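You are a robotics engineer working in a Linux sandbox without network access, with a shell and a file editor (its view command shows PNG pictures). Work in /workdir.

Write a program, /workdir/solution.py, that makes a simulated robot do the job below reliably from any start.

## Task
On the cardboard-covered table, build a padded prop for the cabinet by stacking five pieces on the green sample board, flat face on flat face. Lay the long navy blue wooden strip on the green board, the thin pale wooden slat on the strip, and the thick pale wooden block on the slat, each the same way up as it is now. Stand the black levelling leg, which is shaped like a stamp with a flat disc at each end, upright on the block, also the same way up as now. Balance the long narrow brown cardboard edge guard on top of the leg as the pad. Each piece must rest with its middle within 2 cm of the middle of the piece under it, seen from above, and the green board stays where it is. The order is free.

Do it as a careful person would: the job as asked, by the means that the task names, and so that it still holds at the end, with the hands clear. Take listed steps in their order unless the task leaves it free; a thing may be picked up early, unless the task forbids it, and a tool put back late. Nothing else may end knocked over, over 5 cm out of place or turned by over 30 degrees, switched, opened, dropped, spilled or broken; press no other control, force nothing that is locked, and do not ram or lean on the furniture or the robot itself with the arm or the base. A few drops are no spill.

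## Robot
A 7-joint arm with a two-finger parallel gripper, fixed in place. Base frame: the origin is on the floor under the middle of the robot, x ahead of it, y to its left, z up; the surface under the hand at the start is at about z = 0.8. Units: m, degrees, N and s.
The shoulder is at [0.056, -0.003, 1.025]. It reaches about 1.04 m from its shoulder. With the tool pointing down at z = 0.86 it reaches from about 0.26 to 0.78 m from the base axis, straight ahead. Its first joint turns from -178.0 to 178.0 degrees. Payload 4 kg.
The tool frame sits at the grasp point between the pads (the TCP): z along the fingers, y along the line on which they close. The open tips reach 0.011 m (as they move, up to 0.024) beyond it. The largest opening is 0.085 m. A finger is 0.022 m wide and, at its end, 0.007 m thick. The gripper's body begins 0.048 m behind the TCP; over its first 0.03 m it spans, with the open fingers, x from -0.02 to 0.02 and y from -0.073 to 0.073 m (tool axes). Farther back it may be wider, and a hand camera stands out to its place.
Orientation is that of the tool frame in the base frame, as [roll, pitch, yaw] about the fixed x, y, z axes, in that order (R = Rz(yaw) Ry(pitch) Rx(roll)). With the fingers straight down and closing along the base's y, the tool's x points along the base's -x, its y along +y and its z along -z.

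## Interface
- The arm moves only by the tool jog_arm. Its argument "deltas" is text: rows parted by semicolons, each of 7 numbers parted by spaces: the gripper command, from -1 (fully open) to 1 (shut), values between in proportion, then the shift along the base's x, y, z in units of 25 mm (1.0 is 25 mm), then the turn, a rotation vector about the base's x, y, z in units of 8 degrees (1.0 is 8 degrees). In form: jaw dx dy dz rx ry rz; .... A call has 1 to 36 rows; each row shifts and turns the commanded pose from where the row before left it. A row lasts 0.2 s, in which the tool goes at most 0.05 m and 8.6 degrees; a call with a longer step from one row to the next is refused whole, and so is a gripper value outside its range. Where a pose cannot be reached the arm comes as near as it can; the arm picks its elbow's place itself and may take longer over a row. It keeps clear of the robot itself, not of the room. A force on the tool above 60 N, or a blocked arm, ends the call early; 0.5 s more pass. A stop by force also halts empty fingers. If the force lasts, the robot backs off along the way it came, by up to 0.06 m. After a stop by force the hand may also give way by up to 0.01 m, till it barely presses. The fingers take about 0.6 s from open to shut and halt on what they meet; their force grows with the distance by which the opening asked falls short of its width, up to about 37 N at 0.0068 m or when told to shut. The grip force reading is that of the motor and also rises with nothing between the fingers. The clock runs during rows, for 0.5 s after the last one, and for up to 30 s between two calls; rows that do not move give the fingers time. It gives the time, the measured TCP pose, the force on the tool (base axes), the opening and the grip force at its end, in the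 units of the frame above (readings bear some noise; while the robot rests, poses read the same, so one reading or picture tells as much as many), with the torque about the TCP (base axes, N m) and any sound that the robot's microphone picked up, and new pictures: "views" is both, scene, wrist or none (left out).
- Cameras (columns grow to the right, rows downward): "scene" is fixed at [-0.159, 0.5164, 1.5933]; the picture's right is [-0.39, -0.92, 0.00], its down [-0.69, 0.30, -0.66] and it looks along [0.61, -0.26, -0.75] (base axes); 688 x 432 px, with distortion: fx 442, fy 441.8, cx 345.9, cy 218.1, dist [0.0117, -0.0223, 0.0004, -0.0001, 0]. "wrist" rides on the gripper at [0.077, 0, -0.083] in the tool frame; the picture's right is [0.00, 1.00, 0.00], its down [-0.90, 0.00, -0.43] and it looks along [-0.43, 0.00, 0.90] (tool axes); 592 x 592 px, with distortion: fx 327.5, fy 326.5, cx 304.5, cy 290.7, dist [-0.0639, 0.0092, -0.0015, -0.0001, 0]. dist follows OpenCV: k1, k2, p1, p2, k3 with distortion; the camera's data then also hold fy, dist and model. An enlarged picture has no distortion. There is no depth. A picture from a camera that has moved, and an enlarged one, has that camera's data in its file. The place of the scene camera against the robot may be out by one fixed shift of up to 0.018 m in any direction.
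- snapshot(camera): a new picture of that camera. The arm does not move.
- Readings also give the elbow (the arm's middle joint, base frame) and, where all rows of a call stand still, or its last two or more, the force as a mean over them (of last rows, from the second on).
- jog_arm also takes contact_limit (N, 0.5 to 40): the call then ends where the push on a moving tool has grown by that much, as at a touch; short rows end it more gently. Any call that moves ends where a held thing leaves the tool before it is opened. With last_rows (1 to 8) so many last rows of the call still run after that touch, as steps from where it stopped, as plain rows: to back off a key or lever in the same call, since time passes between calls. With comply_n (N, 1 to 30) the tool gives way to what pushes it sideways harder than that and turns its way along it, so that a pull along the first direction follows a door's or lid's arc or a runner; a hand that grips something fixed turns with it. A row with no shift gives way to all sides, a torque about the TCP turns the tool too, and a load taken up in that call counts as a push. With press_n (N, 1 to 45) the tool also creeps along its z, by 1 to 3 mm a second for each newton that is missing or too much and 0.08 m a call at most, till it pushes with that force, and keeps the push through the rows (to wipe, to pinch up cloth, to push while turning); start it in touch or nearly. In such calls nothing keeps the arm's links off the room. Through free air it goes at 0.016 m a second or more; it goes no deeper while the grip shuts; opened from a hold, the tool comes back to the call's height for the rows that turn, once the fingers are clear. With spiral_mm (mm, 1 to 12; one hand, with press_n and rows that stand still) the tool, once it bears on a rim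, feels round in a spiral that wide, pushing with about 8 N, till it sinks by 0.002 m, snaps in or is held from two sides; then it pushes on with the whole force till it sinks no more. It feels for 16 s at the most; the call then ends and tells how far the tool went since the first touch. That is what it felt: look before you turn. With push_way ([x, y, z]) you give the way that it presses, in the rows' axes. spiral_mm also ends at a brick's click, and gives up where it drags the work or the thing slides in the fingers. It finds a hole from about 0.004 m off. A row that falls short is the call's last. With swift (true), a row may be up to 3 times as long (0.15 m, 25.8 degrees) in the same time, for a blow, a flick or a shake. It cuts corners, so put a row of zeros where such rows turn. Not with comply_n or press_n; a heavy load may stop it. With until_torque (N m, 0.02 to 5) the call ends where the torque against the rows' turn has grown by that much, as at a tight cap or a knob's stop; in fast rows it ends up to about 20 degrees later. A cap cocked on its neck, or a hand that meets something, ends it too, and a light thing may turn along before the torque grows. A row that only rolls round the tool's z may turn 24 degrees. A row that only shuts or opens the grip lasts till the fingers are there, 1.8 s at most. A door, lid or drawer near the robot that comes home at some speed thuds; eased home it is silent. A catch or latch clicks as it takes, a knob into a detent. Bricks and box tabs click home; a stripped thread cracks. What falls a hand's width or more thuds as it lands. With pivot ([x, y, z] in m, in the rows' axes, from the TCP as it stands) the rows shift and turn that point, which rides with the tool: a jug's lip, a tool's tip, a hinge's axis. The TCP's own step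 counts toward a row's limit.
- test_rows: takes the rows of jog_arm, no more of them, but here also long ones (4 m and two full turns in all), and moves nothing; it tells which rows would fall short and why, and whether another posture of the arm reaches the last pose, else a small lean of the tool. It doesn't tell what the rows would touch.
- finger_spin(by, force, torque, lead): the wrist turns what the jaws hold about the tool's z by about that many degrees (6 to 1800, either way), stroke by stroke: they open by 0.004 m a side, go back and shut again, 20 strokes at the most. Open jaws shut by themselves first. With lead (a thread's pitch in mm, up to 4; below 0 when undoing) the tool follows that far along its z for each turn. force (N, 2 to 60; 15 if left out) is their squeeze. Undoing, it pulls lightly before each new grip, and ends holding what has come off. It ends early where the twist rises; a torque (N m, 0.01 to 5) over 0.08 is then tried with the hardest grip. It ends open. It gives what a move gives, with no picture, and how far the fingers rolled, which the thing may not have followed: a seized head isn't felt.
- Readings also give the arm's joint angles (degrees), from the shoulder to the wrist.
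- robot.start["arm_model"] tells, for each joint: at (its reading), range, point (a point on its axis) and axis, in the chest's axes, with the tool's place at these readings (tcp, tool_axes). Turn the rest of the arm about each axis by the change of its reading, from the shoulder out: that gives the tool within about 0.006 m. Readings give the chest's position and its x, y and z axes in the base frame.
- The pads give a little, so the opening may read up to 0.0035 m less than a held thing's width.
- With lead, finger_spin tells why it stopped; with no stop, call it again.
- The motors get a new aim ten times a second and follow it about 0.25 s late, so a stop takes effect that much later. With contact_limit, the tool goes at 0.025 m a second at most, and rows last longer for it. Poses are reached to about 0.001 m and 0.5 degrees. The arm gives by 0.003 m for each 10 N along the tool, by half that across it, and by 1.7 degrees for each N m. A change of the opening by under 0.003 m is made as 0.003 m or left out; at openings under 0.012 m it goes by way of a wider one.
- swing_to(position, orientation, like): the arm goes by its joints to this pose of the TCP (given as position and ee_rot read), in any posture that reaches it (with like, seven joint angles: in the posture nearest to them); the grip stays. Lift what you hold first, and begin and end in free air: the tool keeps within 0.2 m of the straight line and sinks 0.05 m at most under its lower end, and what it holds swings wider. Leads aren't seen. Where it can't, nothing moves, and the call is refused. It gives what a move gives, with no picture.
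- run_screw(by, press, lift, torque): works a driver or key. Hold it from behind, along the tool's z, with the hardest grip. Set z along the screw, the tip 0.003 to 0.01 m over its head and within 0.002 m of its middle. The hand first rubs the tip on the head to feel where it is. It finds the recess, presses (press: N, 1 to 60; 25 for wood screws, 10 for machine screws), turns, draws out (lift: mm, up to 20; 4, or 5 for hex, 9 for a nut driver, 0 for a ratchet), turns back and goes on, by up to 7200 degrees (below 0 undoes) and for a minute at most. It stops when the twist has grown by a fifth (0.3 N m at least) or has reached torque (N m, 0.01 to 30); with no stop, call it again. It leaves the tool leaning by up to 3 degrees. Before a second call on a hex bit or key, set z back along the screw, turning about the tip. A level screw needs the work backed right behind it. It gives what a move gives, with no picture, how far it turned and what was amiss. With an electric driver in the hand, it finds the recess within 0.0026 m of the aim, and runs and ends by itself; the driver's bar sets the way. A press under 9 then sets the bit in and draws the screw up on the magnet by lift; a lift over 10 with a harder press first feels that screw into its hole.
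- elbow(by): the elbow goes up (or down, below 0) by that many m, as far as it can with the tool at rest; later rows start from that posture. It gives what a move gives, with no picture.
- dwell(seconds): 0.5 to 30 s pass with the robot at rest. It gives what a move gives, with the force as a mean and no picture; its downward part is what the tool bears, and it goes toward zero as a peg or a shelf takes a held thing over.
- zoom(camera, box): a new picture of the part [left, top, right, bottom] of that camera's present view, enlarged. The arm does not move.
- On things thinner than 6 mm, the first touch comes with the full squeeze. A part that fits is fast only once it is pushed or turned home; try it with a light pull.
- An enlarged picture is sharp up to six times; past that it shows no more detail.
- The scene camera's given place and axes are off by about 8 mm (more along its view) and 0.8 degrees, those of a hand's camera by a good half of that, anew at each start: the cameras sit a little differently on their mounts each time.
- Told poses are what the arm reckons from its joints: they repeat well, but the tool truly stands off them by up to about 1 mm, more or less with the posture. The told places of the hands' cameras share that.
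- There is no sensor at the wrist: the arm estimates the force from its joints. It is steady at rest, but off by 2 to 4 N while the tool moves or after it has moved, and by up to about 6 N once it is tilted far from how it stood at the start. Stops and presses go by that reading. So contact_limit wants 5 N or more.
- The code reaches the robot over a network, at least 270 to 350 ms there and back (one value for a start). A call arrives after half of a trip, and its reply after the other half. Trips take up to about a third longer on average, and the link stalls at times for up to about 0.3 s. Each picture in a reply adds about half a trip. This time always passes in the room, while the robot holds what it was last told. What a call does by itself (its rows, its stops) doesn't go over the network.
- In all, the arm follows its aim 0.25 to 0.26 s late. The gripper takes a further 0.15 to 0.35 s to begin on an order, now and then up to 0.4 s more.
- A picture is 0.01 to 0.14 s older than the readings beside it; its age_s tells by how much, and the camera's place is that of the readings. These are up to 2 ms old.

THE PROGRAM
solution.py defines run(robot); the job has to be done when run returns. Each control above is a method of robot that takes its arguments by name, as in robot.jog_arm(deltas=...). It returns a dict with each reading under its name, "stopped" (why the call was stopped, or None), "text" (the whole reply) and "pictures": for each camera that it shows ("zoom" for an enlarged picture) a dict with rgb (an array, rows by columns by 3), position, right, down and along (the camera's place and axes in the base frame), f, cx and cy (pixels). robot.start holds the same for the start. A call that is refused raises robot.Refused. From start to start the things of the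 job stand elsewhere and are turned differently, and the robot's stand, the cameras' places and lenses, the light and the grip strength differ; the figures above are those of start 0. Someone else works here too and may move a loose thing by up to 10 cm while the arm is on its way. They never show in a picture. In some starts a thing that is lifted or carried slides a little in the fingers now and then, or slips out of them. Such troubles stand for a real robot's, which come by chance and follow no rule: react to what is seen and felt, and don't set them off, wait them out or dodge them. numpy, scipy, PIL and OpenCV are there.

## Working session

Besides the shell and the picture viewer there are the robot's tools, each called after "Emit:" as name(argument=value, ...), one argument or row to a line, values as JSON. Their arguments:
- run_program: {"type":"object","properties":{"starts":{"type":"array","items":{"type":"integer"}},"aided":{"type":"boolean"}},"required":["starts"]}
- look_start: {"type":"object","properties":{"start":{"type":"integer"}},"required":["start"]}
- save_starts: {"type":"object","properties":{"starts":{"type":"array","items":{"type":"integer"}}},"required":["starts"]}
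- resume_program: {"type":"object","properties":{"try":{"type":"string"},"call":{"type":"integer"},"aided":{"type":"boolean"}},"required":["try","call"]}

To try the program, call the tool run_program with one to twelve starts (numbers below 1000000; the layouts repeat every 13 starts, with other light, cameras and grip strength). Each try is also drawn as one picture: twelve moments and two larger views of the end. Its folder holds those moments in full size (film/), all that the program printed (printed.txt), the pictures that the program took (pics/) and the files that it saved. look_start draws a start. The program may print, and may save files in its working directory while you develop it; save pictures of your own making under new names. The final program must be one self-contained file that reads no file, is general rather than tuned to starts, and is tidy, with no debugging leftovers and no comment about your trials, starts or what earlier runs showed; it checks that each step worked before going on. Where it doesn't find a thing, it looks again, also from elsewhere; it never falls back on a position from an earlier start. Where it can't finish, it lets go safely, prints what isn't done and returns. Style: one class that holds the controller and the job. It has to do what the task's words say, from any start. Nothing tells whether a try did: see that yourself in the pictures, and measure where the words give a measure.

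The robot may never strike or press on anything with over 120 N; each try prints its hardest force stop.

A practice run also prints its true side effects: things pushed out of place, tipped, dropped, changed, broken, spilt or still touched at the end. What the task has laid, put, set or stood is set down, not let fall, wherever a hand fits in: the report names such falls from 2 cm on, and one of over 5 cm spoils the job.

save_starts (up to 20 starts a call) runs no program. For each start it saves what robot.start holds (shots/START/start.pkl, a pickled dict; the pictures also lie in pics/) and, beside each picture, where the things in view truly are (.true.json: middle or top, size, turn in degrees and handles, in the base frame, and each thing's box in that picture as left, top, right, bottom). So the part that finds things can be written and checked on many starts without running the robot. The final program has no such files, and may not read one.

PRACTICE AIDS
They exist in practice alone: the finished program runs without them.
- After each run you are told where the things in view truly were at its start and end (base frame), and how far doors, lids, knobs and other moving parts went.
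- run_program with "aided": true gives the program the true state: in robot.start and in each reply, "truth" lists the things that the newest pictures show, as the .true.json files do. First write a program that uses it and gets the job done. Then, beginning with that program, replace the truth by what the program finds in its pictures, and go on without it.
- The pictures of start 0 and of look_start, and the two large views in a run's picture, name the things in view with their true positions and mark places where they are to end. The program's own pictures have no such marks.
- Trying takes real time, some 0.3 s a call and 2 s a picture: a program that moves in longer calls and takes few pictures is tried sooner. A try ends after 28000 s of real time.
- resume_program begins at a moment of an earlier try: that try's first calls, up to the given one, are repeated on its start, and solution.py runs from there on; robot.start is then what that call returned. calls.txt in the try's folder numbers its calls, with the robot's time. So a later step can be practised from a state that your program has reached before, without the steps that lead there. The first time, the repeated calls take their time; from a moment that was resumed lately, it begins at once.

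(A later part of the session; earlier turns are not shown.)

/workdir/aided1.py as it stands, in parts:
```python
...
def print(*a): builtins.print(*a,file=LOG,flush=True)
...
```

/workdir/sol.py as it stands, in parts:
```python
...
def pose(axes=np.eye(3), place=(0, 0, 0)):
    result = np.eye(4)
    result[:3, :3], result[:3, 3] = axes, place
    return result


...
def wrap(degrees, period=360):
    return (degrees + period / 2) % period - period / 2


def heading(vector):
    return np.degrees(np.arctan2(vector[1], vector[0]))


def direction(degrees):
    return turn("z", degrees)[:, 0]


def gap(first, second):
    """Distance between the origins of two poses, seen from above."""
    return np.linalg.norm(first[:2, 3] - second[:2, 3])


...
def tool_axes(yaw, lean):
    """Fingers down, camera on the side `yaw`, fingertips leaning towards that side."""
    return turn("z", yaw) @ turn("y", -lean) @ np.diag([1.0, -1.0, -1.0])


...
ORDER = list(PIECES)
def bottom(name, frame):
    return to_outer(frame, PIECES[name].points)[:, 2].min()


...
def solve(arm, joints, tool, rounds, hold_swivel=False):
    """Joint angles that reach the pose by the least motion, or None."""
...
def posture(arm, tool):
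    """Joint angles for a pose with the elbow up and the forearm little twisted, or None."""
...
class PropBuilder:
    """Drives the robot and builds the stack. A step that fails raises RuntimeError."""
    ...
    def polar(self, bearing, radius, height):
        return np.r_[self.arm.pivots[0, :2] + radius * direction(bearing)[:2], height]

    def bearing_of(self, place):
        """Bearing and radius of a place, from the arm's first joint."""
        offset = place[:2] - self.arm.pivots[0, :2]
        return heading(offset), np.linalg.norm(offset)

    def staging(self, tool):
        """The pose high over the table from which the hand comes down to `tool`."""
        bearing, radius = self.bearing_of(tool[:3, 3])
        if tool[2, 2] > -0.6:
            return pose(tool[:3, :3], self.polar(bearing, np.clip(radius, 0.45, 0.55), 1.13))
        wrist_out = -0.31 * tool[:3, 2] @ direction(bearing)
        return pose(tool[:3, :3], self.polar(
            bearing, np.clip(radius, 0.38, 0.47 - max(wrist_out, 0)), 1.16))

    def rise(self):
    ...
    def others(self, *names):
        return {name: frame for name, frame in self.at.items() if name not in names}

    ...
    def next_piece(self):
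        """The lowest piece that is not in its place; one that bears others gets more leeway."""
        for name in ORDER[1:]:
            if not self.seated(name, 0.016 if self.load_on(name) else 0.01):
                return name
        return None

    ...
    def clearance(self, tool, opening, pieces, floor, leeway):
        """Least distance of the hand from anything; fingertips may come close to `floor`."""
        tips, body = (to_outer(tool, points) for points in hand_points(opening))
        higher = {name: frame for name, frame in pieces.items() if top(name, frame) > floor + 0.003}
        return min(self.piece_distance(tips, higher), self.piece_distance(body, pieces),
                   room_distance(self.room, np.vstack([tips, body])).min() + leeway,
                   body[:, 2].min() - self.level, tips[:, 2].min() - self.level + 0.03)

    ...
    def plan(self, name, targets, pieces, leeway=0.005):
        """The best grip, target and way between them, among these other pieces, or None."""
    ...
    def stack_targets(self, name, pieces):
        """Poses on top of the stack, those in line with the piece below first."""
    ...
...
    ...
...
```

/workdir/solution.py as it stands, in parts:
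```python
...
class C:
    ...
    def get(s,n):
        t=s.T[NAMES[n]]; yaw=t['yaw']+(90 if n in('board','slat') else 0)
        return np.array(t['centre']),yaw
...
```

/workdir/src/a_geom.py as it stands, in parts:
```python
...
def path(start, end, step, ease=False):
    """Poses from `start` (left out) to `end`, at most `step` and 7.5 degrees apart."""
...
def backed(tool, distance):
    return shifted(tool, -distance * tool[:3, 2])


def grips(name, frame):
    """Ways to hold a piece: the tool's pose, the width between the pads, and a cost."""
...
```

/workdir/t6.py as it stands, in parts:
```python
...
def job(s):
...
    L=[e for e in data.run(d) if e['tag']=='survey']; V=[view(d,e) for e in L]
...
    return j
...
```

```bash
        targets = []
        for angle in range(0, 360, 15):
            target = resting(name, turn("z", heading(below[:3, 0]) + angle), below[:3, 3],
                             top(ORDER[rank - 1], below))
            cost = 0.0
            if name not in ("leg", "guard"):
                cost = (angle % 180 > 0) + abs(direction(angle)[1]) + self.crowding(
                    self.finger_room(name, target, loose) + 0.002)
            if np.isfinite(cost):
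                targets.append((target, cost))
        return targets

    def parking_targets(self, name, stance):
        """Roomy poses on plain table, within the area that the pieces covered at first."""
        pieces, board = self.others(name), self.at["board"]
        targets = []
        for bearing, radius in product(np.arange(-40, 41, 4) + self.bearing, np.arange(0.38, 0.66, 0.03)):
            place = self.polar(bearing, radius, 0)
            if cv2.pointPolygonTest(self.room.area, tuple(place[:2]), True) < 0.0:
                continue
            for yaw in range(0, 180, 30):
                target = resting(name, turn("z", bearing + yaw) @ stance, place, self.level)
                points = to_outer(target, PIECES[name].points)
                free = min(self.finger_room(name, target, pieces), room_distance(self.room, points).min(),
                           np.linalg.norm((points - board[:3, 3])[:, :2], axis=1).min() - 0.085)
                cells = np.round((points - self.room.origin)[:, :2] / self.room.cell).astype(int)
                marked = (self.room.plain[tuple(cells.T)] < 0.005).mean()
                if free > 0.012:
                    targets.append((target, 4 * max(0, 1 - free / 0.07) ** 2 + 4 * marked
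                                    + gap(target, self.at[name])))
        targets = sorted(targets, key=lambda target: target[1])[:18]
        return targets + [(pose(turn("z", 180) @ t[:3, :3], t[:3, 3]), cost) for t, cost in targets]

    def plan_parking(self, name, stance=None):
        """A way to put a piece aside, standing as it belongs unless a stance is given."""
        stance = np.eye(3) if stance is None else stance
        return self.plan(name, self.parking_targets(name, stance), self.others(name))

    def choose_step(self, name):
        """The next move that brings a piece nearer its place: which piece, and the plan."""
        rank = ORDER.index(name)
        load = set(self.load_on(ORDER[rank - 1]) + self.load_on(name)) - {name}
        if load:
            highest = max(load, key=lambda other: self.at[other][2, 3])
            return highest, self.plan_parking(highest)
        pieces = self.others(name)
        plan = self.plan(name, self.stack_targets(name, pieces), pieces)
        if plan:
            return name, plan
        for other in sorted(ORDER[rank + 1:], key=lambda other: gap(self.at[other], self.at[name])):
            rest = self.others(name, other)
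            if self.plan(name, self.stack_targets(name, rest), rest):
                plan = self.plan_parking(other)
                if plan:
                    return other, plan
        return name, self.plan(name, self.stack_targets(name, pieces), pieces, leeway=0.04)

    # ---- handling

    def pick(self, name, pick):
        """Closes in on a piece, measuring it on the way, and grips it."""
        self.swing(pick.staging)
        self.set_opening(pick.opening)
        near = 0.06 if name == "leg" else 0.04
        for back in (self.HOVER, near, near, near):
            before = self.at[name]
            view = self.move(backed(before @ pick.grip, back), look=True)
            found = self.measure(name, before, [view])
            if found.match < 0.45 and found.visible > 2:
                raise RuntimeError(f"the {name} is not where it was")
            self.at[name] = found.frame
            if back == near and gap(before, found.frame) < 0.003:
                break
        grip = self.at[name] @ pick.grip
        self.move(backed(grip, near))
        self.jog(path(self.tool, grip, 0.004) + [grip], contact_limit=8)
        if np.linalg.norm((self.tool - grip)[:3, 3]) > 0.007:
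            raise RuntimeError(f"the fingers met something on the way to the {name}")
        self.set_opening(0, look=True)
        in_hand = np.linalg.inv(self.tool) @ self.at[name]
        in_hand[1, 3] = 0
        if not -0.007 < self.reading["grip_width"] - pick.width < 0.004:
            raise RuntimeError(f"the grip on the {name} has the wrong width")
        self.held = SimpleNamespace(name=name, width=pick.width, pose=in_hand, origin=self.at[name],
                                    opening=pick.opening)
        if not self.measure_held(self.view()):
            self.held = None
            raise RuntimeError(f"the {name} does not sit rightly in the fingers")

    def measure_held(self, view):
        """Updates the held piece's pose in the hand; false if the view contradicts it."""
        name, tool = self.held.name, self.tool
        for reach, slide, pivot in ((0.012, 0.006, 4), (0.025, 0.02, 15)):
            found = fit(name, tool @ self.held.pose, [view], {},
                        (slide, 0.001, slide, 0.7, pivot, 0.7), reach, tool[:3, :3])
            if found.match > 0.4 or found.visible < 2:
                self.held.pose = np.linalg.inv(tool) @ found.frame
                self.at[name] = found.frame
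                return True
        return False

    def carry(self, plan, support):
        """Takes the held piece over its target and checks on the way that the support is
        still there. Returns the target as it then stands."""
        name, view, target = self.held.name, self.view(), plan.target
        end = target @ np.linalg.inv(self.held.pose)
        lifted, above = (shifted(p, UP * (plan.height - p[2, 3])) for p in (self.tool, end))
        self.move(lifted)
        stops = [above]
        if support:
            stops = [p for p in path(lifted, above, 0.02)[:-1]
                     if self.shows(support, p, view)][-1:] + stops
            stops = stops[-1:] if self.shows(support, above, view) else stops
        for stop in stops:
            view = self.move(stop, look=True)
            if not self.measure_held(view):
                self.at[name] = self.tool @ self.held.pose
            if support and self.shows(support, self.tool, view):
                found = self.measure(support, self.at[support], [view])
                if found.match < 0.25:
                    raise RuntimeError(f"the {support} is not where it was")
                if found.match > 0.6:
                    target = shifted(target, (found.frame - self.at[support])[:3, 3])
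                    self.at[support] = found.frame
        return target

    def shows(self, name, tool, view):
        """Whether enough of a piece would show past the held one with the tool at this pose."""
        future = SimpleNamespace(**{**vars(view), "camera": tool @ np.linalg.inv(view.tool) @ view.camera})
        others = {**self.others(name), self.held.name: tool @ self.held.pose}
        normals = outline(name, self.at[name], future, others)[1]
        return np.linalg.eigvalsh(normals[:, :2].T @ normals[:, :2]).min() > 8

    def set_down(self, target):
        """Lowers the held piece until it bears, lets go and backs away."""
        name, touched = self.held.name, np.inf
        for _ in range(4):
            rest = target @ np.linalg.inv(self.held.pose)
            self.move(shifted(rest, UP * np.clip(self.tool[2, 3] - rest[2, 3], 0.012, 0.025)))
            close = shifted(rest, 0.008 * UP)
            stopped = self.jog(path(self.tool, close, 0.0025)
                               + path(close, shifted(rest, -0.009 * UP), 0.001), contact_limit=6)
            early = self.tool[2, 3] - rest[2, 3]
            if not stopped:
                raise RuntimeError(f"there is nothing under the {name}")
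            if early < 0.003 or (early < 0.009 and abs(self.tool[2, 3] - touched) < 0.002):
                break
            touched = self.tool[2, 3]
            self.measure_held(self.move(shifted(self.tool, 0.008 * UP), look=True))
        else:
            raise RuntimeError(f"something is in the way under the {name}")
        self.at[name] = target
        self.let_go()

    def let_go(self):
        opening, self.held = self.held.opening, None
        self.set_opening(opening)

    def transfer(self, name, plan):
        """Moves a piece as planned and checks how it came to rest."""
        rank = ORDER.index(name)
        support = ORDER[rank - 1] if bottom(name, plan.target) > self.level + 0.006 else None
        self.pick(name, plan.pick)
        self.set_down(self.carry(plan, support))
        view = self.move(backed(self.tool, self.HOVER), look=True)
        found = self.measure(name, self.at[name], [view])
        if found.match < 0.4:
            raise RuntimeError(f"the {name} does not lie as it was put")
        self.at[name] = found.frame

    def withdraw(self, height):
        """After a failed step: puts a held piece back and draws the open hand away."""
        try:
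            if self.held:
                origin = self.held.origin
                back = origin @ np.linalg.inv(self.held.pose)
                for tool in (self.tool, back):
                    self.move(shifted(tool, UP * (height - tool[2, 3])))
                self.set_down(origin)
        except RuntimeError as trouble:
            print(f"Putting back: {trouble}.")
            if self.held:
                self.jog(path(self.tool, shifted(self.tool, UP * (self.level - self.tool[2, 3])), 0.002),
                         contact_limit=6)
                del self.at[self.held.name]
                self.let_go()
        if self.tool[2, 3] < 1.12:
            if self.jaw > 0.9:
                self.set_opening(FULL_OPENING)
            self.jog(path(self.tool, backed(self.tool, 0.07), 0.01))

    # ---- the whole job

    def build(self):
        self.survey()
        failures = 0
        while failures < 14:
            name = self.next_piece()
            if name is None:
                self.take_stock(self.at["board"][:3, 3])
                if self.next_piece() is None:
                    return
                failures += 1
                continue
            name, plan = self.choose_step(name)
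            if plan is None:
                print(f"No clear way to move the {name}; looking again.")
                failures += 5
                self.take_stock(self.at[name][:3, 3])
                continue
            failures += 0.3
            try:
                self.transfer(name, plan)
            except RuntimeError as trouble:
                print(f"Looking again: {trouble}.")
                failures += 1
                place = self.tool[:3, 3]
                self.withdraw(plan.height)
                self.take_stock(place)

    def run(self):
        try:
            self.build()
        except (LookupError, RuntimeError, self.robot.Refused) as trouble:
            print(f"Stopping: {trouble}.")
        self.rise()
        undone = [f"the {name} is not on the {below}" for below, name in zip(ORDER, ORDER[1:])
                  if not self.seated(name, 0.02)]
        print("Not done: " + "; ".join(undone) + "." if undone else "The prop is built.")


def run(robot):
    PropBuilder(robot).run()
E
sed -i 's/def candidates(name, views, axes, level, middle, radius, others, count=3)/def candidates(name, views, axes, level, middle, radius, count=3)/' src/c_fit.py
sh build.sh; cat > t6.py <<'E'
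from off import *
import time,sys
class R:
    class Refused(Exception): pass
def job(s):
    d=RUNS[s]; r=R(); r.start=pickle.load(open(f'shots/{s}/start.pkl','rb')); j=PropBuilder(r)
    L=[e for e in data.run(d) if e['tag']=='survey']; V=[view(d,e) for e in L]
    j.mount,j.level,j.tint=CAL[d]; j.bearing=35; j.review(V); j.require_all()
    j.bearing=j.bearing_of(np.mean([f[:3,3] for f in j.at.values()],0))[0]; j.room=map_room(V,j.level,j.at)
    return j
def desc(j,n,p):
    a=j.at[n]@p.pick.grip; b=p.target@p.pick.grip
    f=lambda t:f'r{j.bearing_of(t[:3,3])[1]:.2f} yaw{wrap(heading(t[:3,1])+90-j.bearing_of(t[:3,3])[0]):.0f} lean{np.degrees(np.arcsin(t[2,0])):.0f}'
    return f'{n}({f(a)} > {f(b)} z{bottom(n,p.target):.2f} up{p.height-max(a[2,3],b[2,3]):.2f} c{p.pick.cost:.1f}/{p.cost:.1f})'
def play(j,log=print):
    for k in range(10):
        n=j.next_piece()
        if n is None: return True
        t=time.time(); m,p=j.choose_step(n)
        if p is None: log('   NO PLAN',n,m,round(time.time()-t,1)); return False
        log('  ',desc(j,m,p),round(time.time()-t,1),'s'); j.at[m]=p.target
if __name__=='__main__':
    for s in map(int,sys.argv[1:]):
        print('layout',s); play(job(s))
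E
(python3 t6.py 0 1 2 3 4 5 6 > v/o1.txt 2>&1 &  python3 t6.py 7 8 9 10 11 12 > v/o2.txt 2>&1; wait); cat v/o1.txt v/o2.txt
```

```text
layout 0
   strip(r0.56 yaw109 lean-15 > r0.38 yaw101 lean-15 z0.81 up0.07 c1.0/2.4) 0.3 s
   slat(r0.48 yaw-118 lean-0 > r0.38 yaw-78 lean0 z0.83 up0.03 c0.0/0.4) 0.2 s
   block(r0.49 yaw-58 lean-0 > r0.38 yaw-78 lean-0 z0.85 up0.03 c0.0/0.2) 0.2 s
   leg(r0.76 yaw12 lean66 > r0.37 yaw-67 lean66 z0.91 up0.03 c0.5/1.3) 0.5 s
   guard(r0.55 yaw52 lean24 > r0.37 yaw73 lean24 z1.01 up0.03 c0.7/0.8) 0.2 s
layout 1
   strip(r0.65 yaw-73 lean-0 > r0.40 yaw-109 lean-0 z0.81 up0.07 c0.0/0.5) 0.3 s
   slat(r0.52 yaw-116 lean-0 > r0.40 yaw-109 lean0 z0.83 up0.03 c0.0/0.2) 0.2 s
   block(r0.54 yaw-65 lean0 > r0.40 yaw-109 lean-0 z0.85 up0.03 c0.0/0.2) 0.2 s
   leg(r0.81 yaw12 lean66 > r0.40 yaw78 lean66 z0.91 up0.03 c0.5/0.9) 0.5 s
   guard(r0.60 yaw52 lean24 > r0.40 yaw57 lean24 z1.01 up0.03 c0.7/0.8) 0.2 s
layout 2
   strip(r0.63 yaw110 lean-15 > r0.42 yaw55 lean-15 z0.81 up0.07 c3.0/4.9) 0.3 s
   slat(r0.45 yaw-113 lean-0 > r0.42 yaw-125 lean-0 z0.83 up0.03 c0.0/0.4) 0.2 s
   block(r0.57 yaw-61 lean0 > r0.42 yaw-125 lean-0 z0.85 up0.03 c0.0/0.4) 0.2 s
   leg(r0.73 yaw-3 lean66 > r0.42 yaw-71 lean66 z0.91 up0.03 c0.1/0.7) 0.5 s
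   guard(r0.54 yaw57 lean36 > r0.42 yaw72 lean36 z1.01 up0.03 c0.0/0.2) 0.3 s
layout 3
   strip(r0.63 yaw-80 lean12 > r0.45 yaw-12 lean12 z0.81 up0.07 c0.7/4.1) 1.0 s
   slat(r0.54 yaw-120 lean-0 > r0.45 yaw-12 lean-0 z0.83 up0.07 c0.0/1.5) 0.2 s
   block(r0.51 yaw-66 lean0 > r0.45 yaw-12 lean0 z0.85 up0.03 c0.0/0.4) 0.2 s
   leg(r0.79 yaw-3 lean66 > r0.45 yaw-65 lean66 z0.91 up0.03 c0.0/0.5) 0.5 s
   guard(r0.60 yaw47 lean24 > r0.45 yaw64 lean24 z1.01 up0.03 c0.7/0.8) 0.2 s
layout 4
   strip(r0.62 yaw-71 lean-15 > r0.36 yaw0 lean-15 z0.81 up0.07 c1.5/3.5) 0.4 s
   slat(r0.48 yaw-118 lean-0 > r0.35 yaw0 lean0 z0.83 up0.03 c0.0/0.6) 0.2 s
   block(r0.51 yaw-76 lean0 > r0.35 yaw0 lean-0 z0.85 up0.03 c1.6/2.2) 0.2 s
   leg(r0.73 yaw-3 lean66 > r0.35 yaw-79 lean66 z0.91 up0.03 c0.1/0.7) 0.4 s
   guard(r0.55 yaw52 lean24 > r0.35 yaw61 lean24 z1.01 up0.03 c0.7/0.8) 0.2 s
layout 5
   strip(r0.66 yaw104 lean-0 > r0.40 yaw66 lean0 z0.81 up0.05 c0.0/0.3) 0.3 s
   slat(r0.52 yaw-116 lean-0 > r0.40 yaw-114 lean0 z0.83 up0.03 c0.0/0.2) 0.3 s
   block(r0.48 yaw-59 lean0 > r0.40 yaw-114 lean0 z0.85 up0.03 c0.0/0.2) 0.2 s
   leg(r0.78 yaw-3 lean66 > r0.40 yaw-71 lean66 z0.91 up0.03 c0.0/0.5) 0.4 s
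   guard(r0.60 yaw52 lean24 > r0.40 yaw52 lean24 z1.01 up0.03 c0.7/0.8) 0.2 s
layout 6
   block(r0.64 yaw-44 lean0 > r0.38 yaw-60 lean0 z0.80 up0.05 c1.1/1.7) 0.8 s
   strip(r0.70 yaw-50 lean12 > r0.51 yaw39 lean12 z0.81 up0.03 c0.7/1.1) 0.2 s
   slat(r0.37 yaw-87 lean-0 > r0.52 yaw39 lean0 z0.83 up0.07 c0.0/0.7) 0.3 s
   block(r0.38 yaw-60 lean0 > r0.52 yaw39 lean0 z0.85 up0.03 c0.0/0.5) 0.2 s
   leg(r0.68 yaw27 lean66 > r0.51 yaw57 lean66 z0.91 up0.03 c0.7/0.9) 0.5 s
   guard(r0.53 yaw79 lean24 > r0.51 yaw70 lean24 z1.01 up0.03 c0.7/1.0) 0.4 s
layout 7
   strip(r0.60 yaw107 lean-0 > r0.39 yaw38 lean0 z0.81 up0.07 c1.2/3.5) 0.3 s
   slat(r0.48 yaw-119 lean-0 > r0.39 yaw-142 lean0 z0.83 up0.03 c0.0/0.4) 0.2 s
   block(r0.51 yaw-65 lean0 > r0.39 yaw-142 lean0 z0.85 up0.03 c0.0/0.4) 0.2 s
   leg(r0.74 yaw-4 lean66 > r0.38 yaw-64 lean66 z0.91 up0.03 c0.1/0.5) 0.4 s
   guard(r0.55 yaw51 lean12 > r0.38 yaw53 lean12 z1.01 up0.03 c1.7/1.8) 0.2 s
layout 8
   strip(r0.65 yaw-76 lean-0 > r0.40 yaw-5 lean0 z0.81 up0.05 c0.0/0.7) 0.3 s
   slat(r0.54 yaw-121 lean-0 > r0.40 yaw-5 lean0 z0.83 up0.03 c0.0/0.5) 0.2 s
   block(r0.43 yaw-69 lean0 > r0.40 yaw-5 lean0 z0.85 up0.03 c0.0/0.5) 0.2 s
   leg(r0.79 yaw-3 lean66 > r0.40 yaw-65 lean66 z0.91 up0.03 c0.0/0.4) 0.4 s
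   guard(r0.60 yaw48 lean36 > r0.39 yaw56 lean36 z1.01 up0.03 c0.5/0.6) 0.2 s
layout 9
   strip(r0.62 yaw110 lean0 > r0.37 yaw61 lean-0 z0.81 up0.07 c0.0/2.6) 0.3 s
   slat(r0.47 yaw-119 lean-0 > r0.37 yaw-119 lean0 z0.83 up0.03 c0.0/0.3) 0.2 s
   block(r0.45 yaw-62 lean-0 > r0.37 yaw-119 lean-0 z0.85 up0.03 c0.0/0.3) 0.2 s
   leg(r0.74 yaw11 lean66 > r0.36 yaw-68 lean66 z0.91 up0.03 c0.4/1.1) 0.5 s
   guard(r0.53 yaw56 lean24 > r0.36 yaw62 lean24 z1.01 up0.03 c0.7/0.8) 0.2 s
layout 10
   strip(r0.66 yaw-79 lean0 > r0.42 yaw-8 lean0 z0.81 up0.05 c0.0/1.1) 0.3 s
   slat(r0.55 yaw-120 lean-0 > r0.42 yaw-8 lean-0 z0.83 up0.03 c0.0/0.9) 0.2 s
   block(r0.47 yaw-66 lean0 > r0.42 yaw-8 lean-0 z0.85 up0.03 c0.0/0.5) 0.2 s
   leg(r0.77 yaw-4 lean66 > r0.42 yaw-60 lean66 z0.91 up0.03 c0.0/0.5) 0.4 s
   guard(r0.61 yaw50 lean24 > r0.42 yaw68 lean24 z1.01 up0.03 c0.7/0.8) 0.2 s
layout 11
   strip(r0.66 yaw-73 lean45 > r0.42 yaw-112 lean45 z0.81 up0.07 c4.5/6.5) 0.4 s
   slat(r0.52 yaw-116 lean-0 > r0.42 yaw-111 lean0 z0.83 up0.03 c0.0/0.3) 0.2 s
   block(r0.60 yaw114 lean-0 > r0.42 yaw69 lean-0 z0.85 up0.03 c0.0/0.3) 0.2 s
   leg(r0.77 yaw-3 lean66 > r0.41 yaw-64 lean66 z0.91 up0.03 c0.1/0.5) 0.4 s
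   guard(r0.60 yaw56 lean24 > r0.41 yaw70 lean24 z1.01 up0.03 c0.7/0.8) 0.2 s
layout 12
   strip(r0.57 yaw107 lean0 > r0.36 yaw53 lean0 z0.81 up0.07 c1.8/2.3) 0.3 s
   slat(r0.47 yaw-118 lean-0 > r0.36 yaw-127 lean0 z0.83 up0.03 c0.0/0.3) 0.2 s
   block(r0.46 yaw-74 lean-0 > r0.36 yaw-127 lean0 z0.85 up0.03 c0.0/0.3) 0.3 s
   leg(r0.73 yaw-3 lean66 > r0.35 yaw-67 lean66 z0.91 up0.03 c0.2/0.6) 0.4 s
   guard(r0.55 yaw52 lean24 > r0.35 yaw54 lean24 z1.01 up0.03 c0.9/1.0) 0.2 s
```

```bash
cd /workdir && cat > t7.py <<'E'
from t6 import *
for s in (0,7,4):
    j=job(s)
    for k in range(4):
        m,p=j.choose_step(j.next_piece()); j.at[m]=p.target
    n='guard'; pieces=j.others(n)
    for tool,w,c in grips(n,j.at[n]):
        lean=np.degrees(np.arcsin(tool[2,0]))
        if lean<20: continue
        st=j.staging(tool); q=posture(j.arm,st); 
        if q is None: print('no posture',lean); continue
        out=[np.degrees(q).round()]
        for P in (path(st,backed(tool,.1),0.04),path(backed(tool,.1),tool,0.025)):
            for p in P:
                q=solve(j.arm,q,p,6) if q is not None else None
            out.append(None if q is None else np.degrees(q).round())
        print(s,round(lean),*out,[round(j.clearance(p,0.054,pieces,0.8,0.005),3) for p in (st,backed(tool,.1),tool)])
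E
python3 t7.py
```

```text
no posture 23.926462088877443
no posture 35.9264062952935
no posture 44.926352098515224
0 24 [ 37.  12.   0.  76. -22.  82.  67.] [ 33.  30.  -2.  96. -29.  48.  87.] [ 36.  41.  -5.  98. -33.  35.  89.] [np.float64(0.159), np.float64(0.075), np.float64(0.033)]
0 36 [ 29.  10.   0.  85. -36.  76.  80.] [ 23.  32.  -3. 104. -49.  47. 112.] [ 27.  43.  -8. 104. -57.  35. 118.] [np.float64(0.155), np.float64(0.033), np.float64(0.029)]
0 45 [ 23.  10.   0.  92. -46.  75.  91.] [ 17.  36.  -2. 108. -62.  51. 131.] [ 23.  46.  -7. 107. -72.  40. 138.] [np.float64(0.153), np.float64(0.006), np.float64(0.008)]
no posture 23.96518201219176
no posture 35.96517888522692
no posture 44.96517584661448
7 24 [ 37.  12.   0.  76. -22.  82.  67.] [ 33.  30.  -2.  96. -29.  48.  86.] [ 36.  40.  -5.  98. -33.  35.  89.] [np.float64(0.125), np.float64(0.017), np.float64(0.015)]
7 36 [ 29.  10.   0.  85. -36.  76.  80.] [ 23.  31.  -3. 104. -49.  47. 112.] [ 27.  42.  -8. 104. -57.  35. 118.] [np.float64(0.125), np.float64(0.011), np.float64(0.01)]
7 45 [ 23.   9.   0.  92. -46.  75.  91.] [ 17.  35.  -2. 108. -61.  52. 131.] [ 23.  45.  -7. 107. -72.  40. 138.] [np.float64(0.126), np.float64(0.009), np.float64(0.004)]
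no posture 23.977140815831287
no posture 35.977120075302
no posture 44.977099918472085
4 24 [ 37.  12.   0.  76. -22.  82.  67.] [ 34.  30.  -2.  96. -29.  48.  86.] [ 36.  41.  -5.  98. -33.  35.  89.] [np.float64(0.126), np.float64(0.063), np.float64(0.033)]
4 36 [ 29.  10.   0.  85. -36.  76.  80.] [ 23.  32.  -3. 104. -49.  47. 112.] [ 27.  42.  -8. 104. -57.  34. 118.] [np.float64(0.127), np.float64(0.038), np.float64(0.029)]
4 45 [ 23.   9.   0.  92. -46.  75.  91.] [ 17.  36.  -2. 108. -61.  51. 131.] [ 23.  45.  -7. 107. -72.  40. 138.] [np.float64(0.127), np.float64(0.021), np.float64(0.025)]
```

```bash
cd /workdir && python3 - <<'E'
s=open('src/f_job.py').read()
s=s.replace('''        if tool[2, 2] > -0.6:
            return pose(tool[:3, :3], self.polar(bearing, np.clip(radius, 0.45, 0.55), 1.13))
        wrist_out = -0.31 * tool[:3, 2] @ direction(bearing)
        return pose(tool[:3, :3], self.polar(
            bearing, np.clip(radius, 0.38, 0.47 - max(wrist_out, 0)), 1.16))
''','''        if tool[2, 2] > -0.6:
            return pose(tool[:3, :3], self.polar(bearing, np.clip(radius, 0.45, 0.55), 1.13))
        return pose(tool_axes(heading(tool[:3, 1]) + 90, 0),
                    self.polar(bearing, np.clip(radius, 0.38, 0.47), 1.14))
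''')
a=s.index("        pieces = self.others(name)\n        plan = self.plan(name, self.stack_targets"); b=s.index("    # ---- handling")
s=s[:a]+'''        step = name, self.plan_stacking(name, self.others(name))
        least = step[1].cost if step[1] else np.inf
        for other in ORDER[rank + 1:]:
            unhindered = least > 2.5 and self.plan_stacking(name, self.others(name, other))
            parking = unhindered and unhindered.cost + 1.5 < least and self.plan_parking(other)
            if parking and unhindered.cost + 1.2 + parking.cost / 3 < least:
                step, least = (other, parking), unhindered.cost + 1.2 + parking.cost / 3
        return step if step[1] else (name, self.plan_stacking(name, self.others(name), 0.04))

'''+s[b:]
s=s.replace('''    def plan_parking(''','''    def plan_stacking(self, name, pieces, leeway=0.005):
        return self.plan(name, self.stack_targets(name, pieces), pieces, leeway)

    def plan_parking(''')
open('src/f_job.py','w').write(s)
E
cat > dbg_tail.py <<'E'


# ======== development logging only ========
import json as _json, time as _time, traceback as _tb, builtins as _b
_NAMES={'board':'sage finish sample','strip':'filler offcut','slat':'face frame rail','block':'corner block','leg':'levelling leg','guard':'cardboard edge guard'}
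class _Spy:
    def __init__(s,r):
        s.r=r; s.start=r.start; s.Refused=r.Refused; s.log=[]; s.T={}; s.f=open('trace.txt','w'); s.note(r.start,'start',{})
    def w(s,*a): _b.print(*a,file=s.f,flush=True)
    def note(s,r,tag,k):
        for t in r.get('truth',[]): s.T[t['name']]=t
        s.log.append({a:v for a,v in r.items() if a not in('pictures','arm_model')}|{'tag':tag,'n':len(s.log),'cams':list(r.get('pictures',{}))})
        s.w(len(s.log)-1,tag,r['time'],r['position'],r['ee_rot'],'J',[round(x) for x in r['joint angles']],'F',r['ft_force'],r['grip_width'],r['grasp_force'],r['stopped'] or '',*[l for l in r['text'].split('\n') if any(w in l for w in('reach','heard'))],'PIC' if r.get('pictures') else '')
    def __getattr__(s,name):
        def call(**k):
            tag='/'.join(f.name for f in _tb.extract_stack()[:-1] if f.name in dir(PropBuilder) and f.name not in('run','build','transfer','jog'))
            try: r=getattr(s.r,name)(**k)
            except s.Refused as e: s.w('REFUSED',tag,e); raise
            s.note(r,tag,k); return r
        return call
def run(robot):
    global fit,print
    spy=_Spy(robot); j=PropBuilder(spy); f0=fit; t0=_time.time()
    def print(*a): _b.print(len(spy.log)-1,*a); spy.w('PRINT',*a)
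    def fit(name,guess,views,*a,**k):
        r=f0(name,guess,views,*a,**k); t=spy.T.get(_NAMES[name]); p=r.frame[:3,3]
        spy.w(f'      fit {name} v{len(views)} m{r.match:.2f} s{r.support:.0f}/{r.visible:.0f} at',p.round(4),'tilt %.1f'%np.degrees(np.arccos(min(1,r.frame[2,2]))),'moved',((p-guess[:3,3])*1000).round(1),*(('err',((p-t['centre'])*1000).round(1),t['tilt']) if t else ()))
        return r
    c0=j.choose_step
    def choose(n):
        m,p=c0(n)
        if p:
            a=j.at[m]@p.pick.grip; b=p.target@p.pick.grip
            f=lambda t:f'r{j.bearing_of(t[:3,3])[1]:.2f} yaw{wrap(heading(t[:3,1])+90-j.bearing_of(t[:3,3])[0]):.0f} lean{np.degrees(np.arcsin(t[2,0])):.0f}'
            spy.w(f'PLAN {n}: {m}({f(a)} > {f(b)} z{bottom(m,p.target):.3f} up{p.height-max(a[2,3],b[2,3]):.2f} c{p.pick.cost:.1f}/{p.cost:.1f})')
            if m!=n: _b.print('park',m)
        return m,p
    j.choose_step=choose
    try: j.run()
    finally:
        fit=f0; _json.dump(spy.log,open('log.json','w'))
        import pickle; pickle.dump((j.mount,j.level,j.tint,j.at),open('cal.pkl','wb'))
        _b.print('calls',len(spy.log),'real',round(_time.time()-t0),'gaps',[round(gap(j.at[a],j.at[b])*1000) for a,b in zip(ORDER,ORDER[1:]) if a in j.at and b in j.at])
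E
cat > build.sh <<'E'
cd /workdir && cat src/[a-z]_*.py > sol.py && cat sol.py dbg_tail.py > solution.py
E
sh build.sh; (python3 t6.py 0 1 2 3 4 5 6 > v/o1.txt 2>&1 &  python3 t6.py 7 8 9 10 11 12 > v/o2.txt 2>&1; wait); cat v/o1.txt v/o2.txt | grep -v "slat\|leg("
```

```text
layout 0
   strip(r0.56 yaw109 lean-15 > r0.38 yaw101 lean-15 z0.81 up0.07 c1.0/2.4) 0.3 s
   block(r0.49 yaw-58 lean-0 > r0.38 yaw-78 lean-0 z0.85 up0.03 c0.0/0.2) 0.2 s
   guard(r0.55 yaw52 lean24 > r0.37 yaw73 lean24 z1.01 up0.03 c0.7/0.8) 0.2 s
layout 1
   strip(r0.65 yaw107 lean0 > r0.40 yaw71 lean0 z0.81 up0.07 c0.0/0.5) 0.3 s
   block(r0.54 yaw-65 lean0 > r0.40 yaw-109 lean-0 z0.85 up0.03 c0.0/0.2) 0.2 s
   guard(r0.60 yaw52 lean24 > r0.40 yaw57 lean24 z1.01 up0.03 c0.7/0.8) 0.2 s
layout 2
   block(r0.57 yaw-61 lean0 > r0.38 yaw-90 lean-0 z0.80 up0.05 c1.2/1.8) 1.1 s
   strip(r0.63 yaw-69 lean-0 > r0.42 yaw-140 lean-0 z0.81 up0.03 c0.0/0.5) 0.3 s
   block(r0.38 yaw-90 lean0 > r0.42 yaw-140 lean0 z0.85 up0.03 c0.0/0.5) 0.3 s
   guard(r0.54 yaw57 lean36 > r0.42 yaw87 lean36 z1.01 up0.03 c0.0/0.3) 0.3 s
layout 3
   block(r0.51 yaw-66 lean0 > r0.44 yaw-120 lean0 z0.80 up0.05 c0.0/0.8) 2.6 s
   strip(r0.63 yaw-80 lean-0 > r0.45 yaw3 lean-0 z0.81 up0.05 c0.0/0.6) 0.3 s
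   block(r0.44 yaw60 lean0 > r0.45 yaw3 lean0 z0.85 up0.03 c0.0/0.5) 0.3 s
   guard(r0.60 yaw47 lean24 > r0.45 yaw64 lean24 z1.01 up0.03 c0.7/0.8) 0.2 s
layout 4
   block(r0.51 yaw-76 lean0 > r0.50 yaw-60 lean-0 z0.80 up0.03 c1.6/2.6) 1.7 s
   strip(r0.62 yaw-72 lean-0 > r0.35 yaw0 lean0 z0.81 up0.07 c0.4/1.2) 0.3 s
   block(r0.50 yaw-60 lean0 > r0.35 yaw0 lean0 z0.85 up0.03 c0.0/0.5) 0.2 s
   guard(r0.55 yaw52 lean24 > r0.35 yaw61 lean24 z1.01 up0.03 c0.7/0.8) 0.2 s
layout 5
   strip(r0.66 yaw-76 lean0 > r0.40 yaw-114 lean-0 z0.81 up0.05 c0.0/0.3) 0.4 s
   block(r0.48 yaw-59 lean0 > r0.40 yaw-114 lean0 z0.85 up0.03 c0.0/0.2) 0.2 s
   guard(r0.60 yaw52 lean24 > r0.40 yaw52 lean24 z1.01 up0.03 c0.7/0.8) 0.2 s
layout 6
   block(r0.64 yaw-44 lean0 > r0.38 yaw-60 lean0 z0.80 up0.05 c1.1/1.7) 1.1 s
   strip(r0.70 yaw-50 lean12 > r0.51 yaw39 lean12 z0.81 up0.03 c0.7/1.1) 0.2 s
   block(r0.38 yaw-60 lean0 > r0.52 yaw39 lean0 z0.85 up0.03 c0.0/0.5) 0.2 s
   guard(r0.53 yaw-103 lean24 > r0.51 yaw-67 lean24 z1.01 up0.03 c0.7/0.9) 0.2 s
layout 7
   strip(r0.60 yaw107 lean-0 > r0.39 yaw38 lean0 z0.81 up0.07 c1.2/3.5) 2.0 s
   block(r0.51 yaw-65 lean0 > r0.39 yaw-142 lean0 z0.85 up0.03 c0.0/0.4) 0.3 s
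   guard(r0.55 yaw51 lean12 > r0.38 yaw53 lean12 z1.01 up0.03 c1.7/1.8) 0.8 s
layout 8
   strip(r0.65 yaw-76 lean-0 > r0.40 yaw-5 lean0 z0.81 up0.05 c0.0/0.6) 0.3 s
   block(r0.43 yaw-69 lean0 > r0.40 yaw-5 lean0 z0.85 up0.03 c0.0/0.5) 0.3 s
   guard(r0.60 yaw48 lean36 > r0.39 yaw56 lean36 z1.01 up0.03 c0.1/0.3) 0.2 s
layout 9
   strip(r0.62 yaw110 lean0 > r0.37 yaw61 lean-0 z0.81 up0.07 c0.0/2.6) 1.3 s
   block(r0.45 yaw-62 lean-0 > r0.37 yaw-119 lean-0 z0.85 up0.03 c0.0/0.3) 0.3 s
   guard(r0.53 yaw56 lean24 > r0.36 yaw62 lean24 z1.01 up0.03 c0.7/0.8) 0.3 s
layout 10
   strip(r0.66 yaw-79 lean0 > r0.42 yaw-8 lean0 z0.81 up0.05 c0.0/1.1) 0.3 s
   block(r0.47 yaw-66 lean0 > r0.42 yaw-8 lean-0 z0.85 up0.03 c0.0/0.5) 0.3 s
   guard(r0.61 yaw50 lean24 > r0.42 yaw68 lean24 z1.01 up0.03 c0.7/0.8) 0.2 s
layout 11
   block(r0.60 yaw-66 lean0 > r0.56 yaw-60 lean0 z0.80 up0.03 c1.1/1.4) 1.2 s
   strip(r0.67 yaw108 lean-0 > r0.42 yaw39 lean-0 z0.81 up0.07 c0.0/0.6) 0.3 s
   block(r0.56 yaw-60 lean0 > r0.42 yaw-141 lean0 z0.85 up0.03 c0.0/0.4) 0.2 s
   guard(r0.60 yaw56 lean24 > r0.41 yaw70 lean24 z1.01 up0.03 c0.7/0.8) 0.2 s
layout 12
   strip(r0.57 yaw107 lean0 > r0.36 yaw53 lean0 z0.81 up0.07 c1.8/2.3) 0.3 s
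   block(r0.46 yaw-74 lean-0 > r0.36 yaw-127 lean0 z0.85 up0.03 c0.0/0.3) 0.2 s
   guard(r0.55 yaw52 lean24 > r0.35 yaw54 lean24 z1.01 up0.03 c0.9/1.0) 0.2 s
```

Emit:
run_program(
  starts=[0],
  aided=true,
)

```text
start 0: the program ran to its end; ended at 256 s after 82 calls; force stops 0; side effects: none; picture: runs/008_start0/film.png
truly, at the start (base frame, m): filler offcut middle [0.561, 0.241, 0.809], turned -45.0 degrees; sage finish sample middle [0.397, 0.165, 0.806], turned 38.0 degrees; face frame rail middle [0.194, 0.456, 0.809], turned 45.0 degrees; corner block middle [0.537, 0.113, 0.83], turned -45.0 degrees; levelling leg middle [0.593, 0.54, 0.855], turned -126.0 degrees; cardboard edge guard middle [0.4, 0.435, 0.813], turned -77.0 degrees; compact drill direction switch middle [0.492, -0.252, 0.951], slid to 0.0 (shut 0.0, open 0.008); compact drill middle [0.462, -0.287, 0.93], turned -135.0 degrees
truly, at the end (base frame, m): filler offcut middle [0.398, 0.164, 0.821], turned -53.0 degrees; sage finish sample middle [0.397, 0.165, 0.806], turned 38.0 degrees; face frame rail middle [0.398, 0.164, 0.84], turned 37.0 degrees; corner block middle [0.399, 0.163, 0.88], turned -53.0 degrees; levelling leg middle [0.4, 0.162, 0.961], turned 120.0 degrees; cardboard edge guard middle [0.399, 0.162, 1.025], turned -83.0 degrees; compact drill direction switch middle [0.492, -0.252, 0.951], slid to 0.0 (shut 0.0, open 0.008); compact drill middle [0.462, -0.287, 0.93], turned -135.0 degrees; compact drill trigger middle [0.478, -0.272, 0.94], slid to -0.0 (shut 0.0, open 0.008)
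truly, parts that move: compact drill direction switch slides from 0 (shut) to 8 (open) mm: 0 at the start, 0 to 0 on the way, 0 at the end; near hanging rail screw slides from 0 (shut) to 8 (open) mm: 0 at the start, 0 to 0 on the way, 0 at the end; impact driver trigger slides from 0 (shut) to 8 (open) mm: -0 at the start, -0 to -0 on the way, -0 at the end; impact driver direction switch slides from 0 (shut) to 8 (open) mm: 0 at the start, 0 to 0 on the way, 0 at the end; compact drill trigger slides from 0 (shut) to 8 (open) mm: -0 at the start, -0 to -0 on the way, -0 at the end
82 The prop is built.
calls 83 real 763 gaps [1, 1, 3, 2, 2]
```

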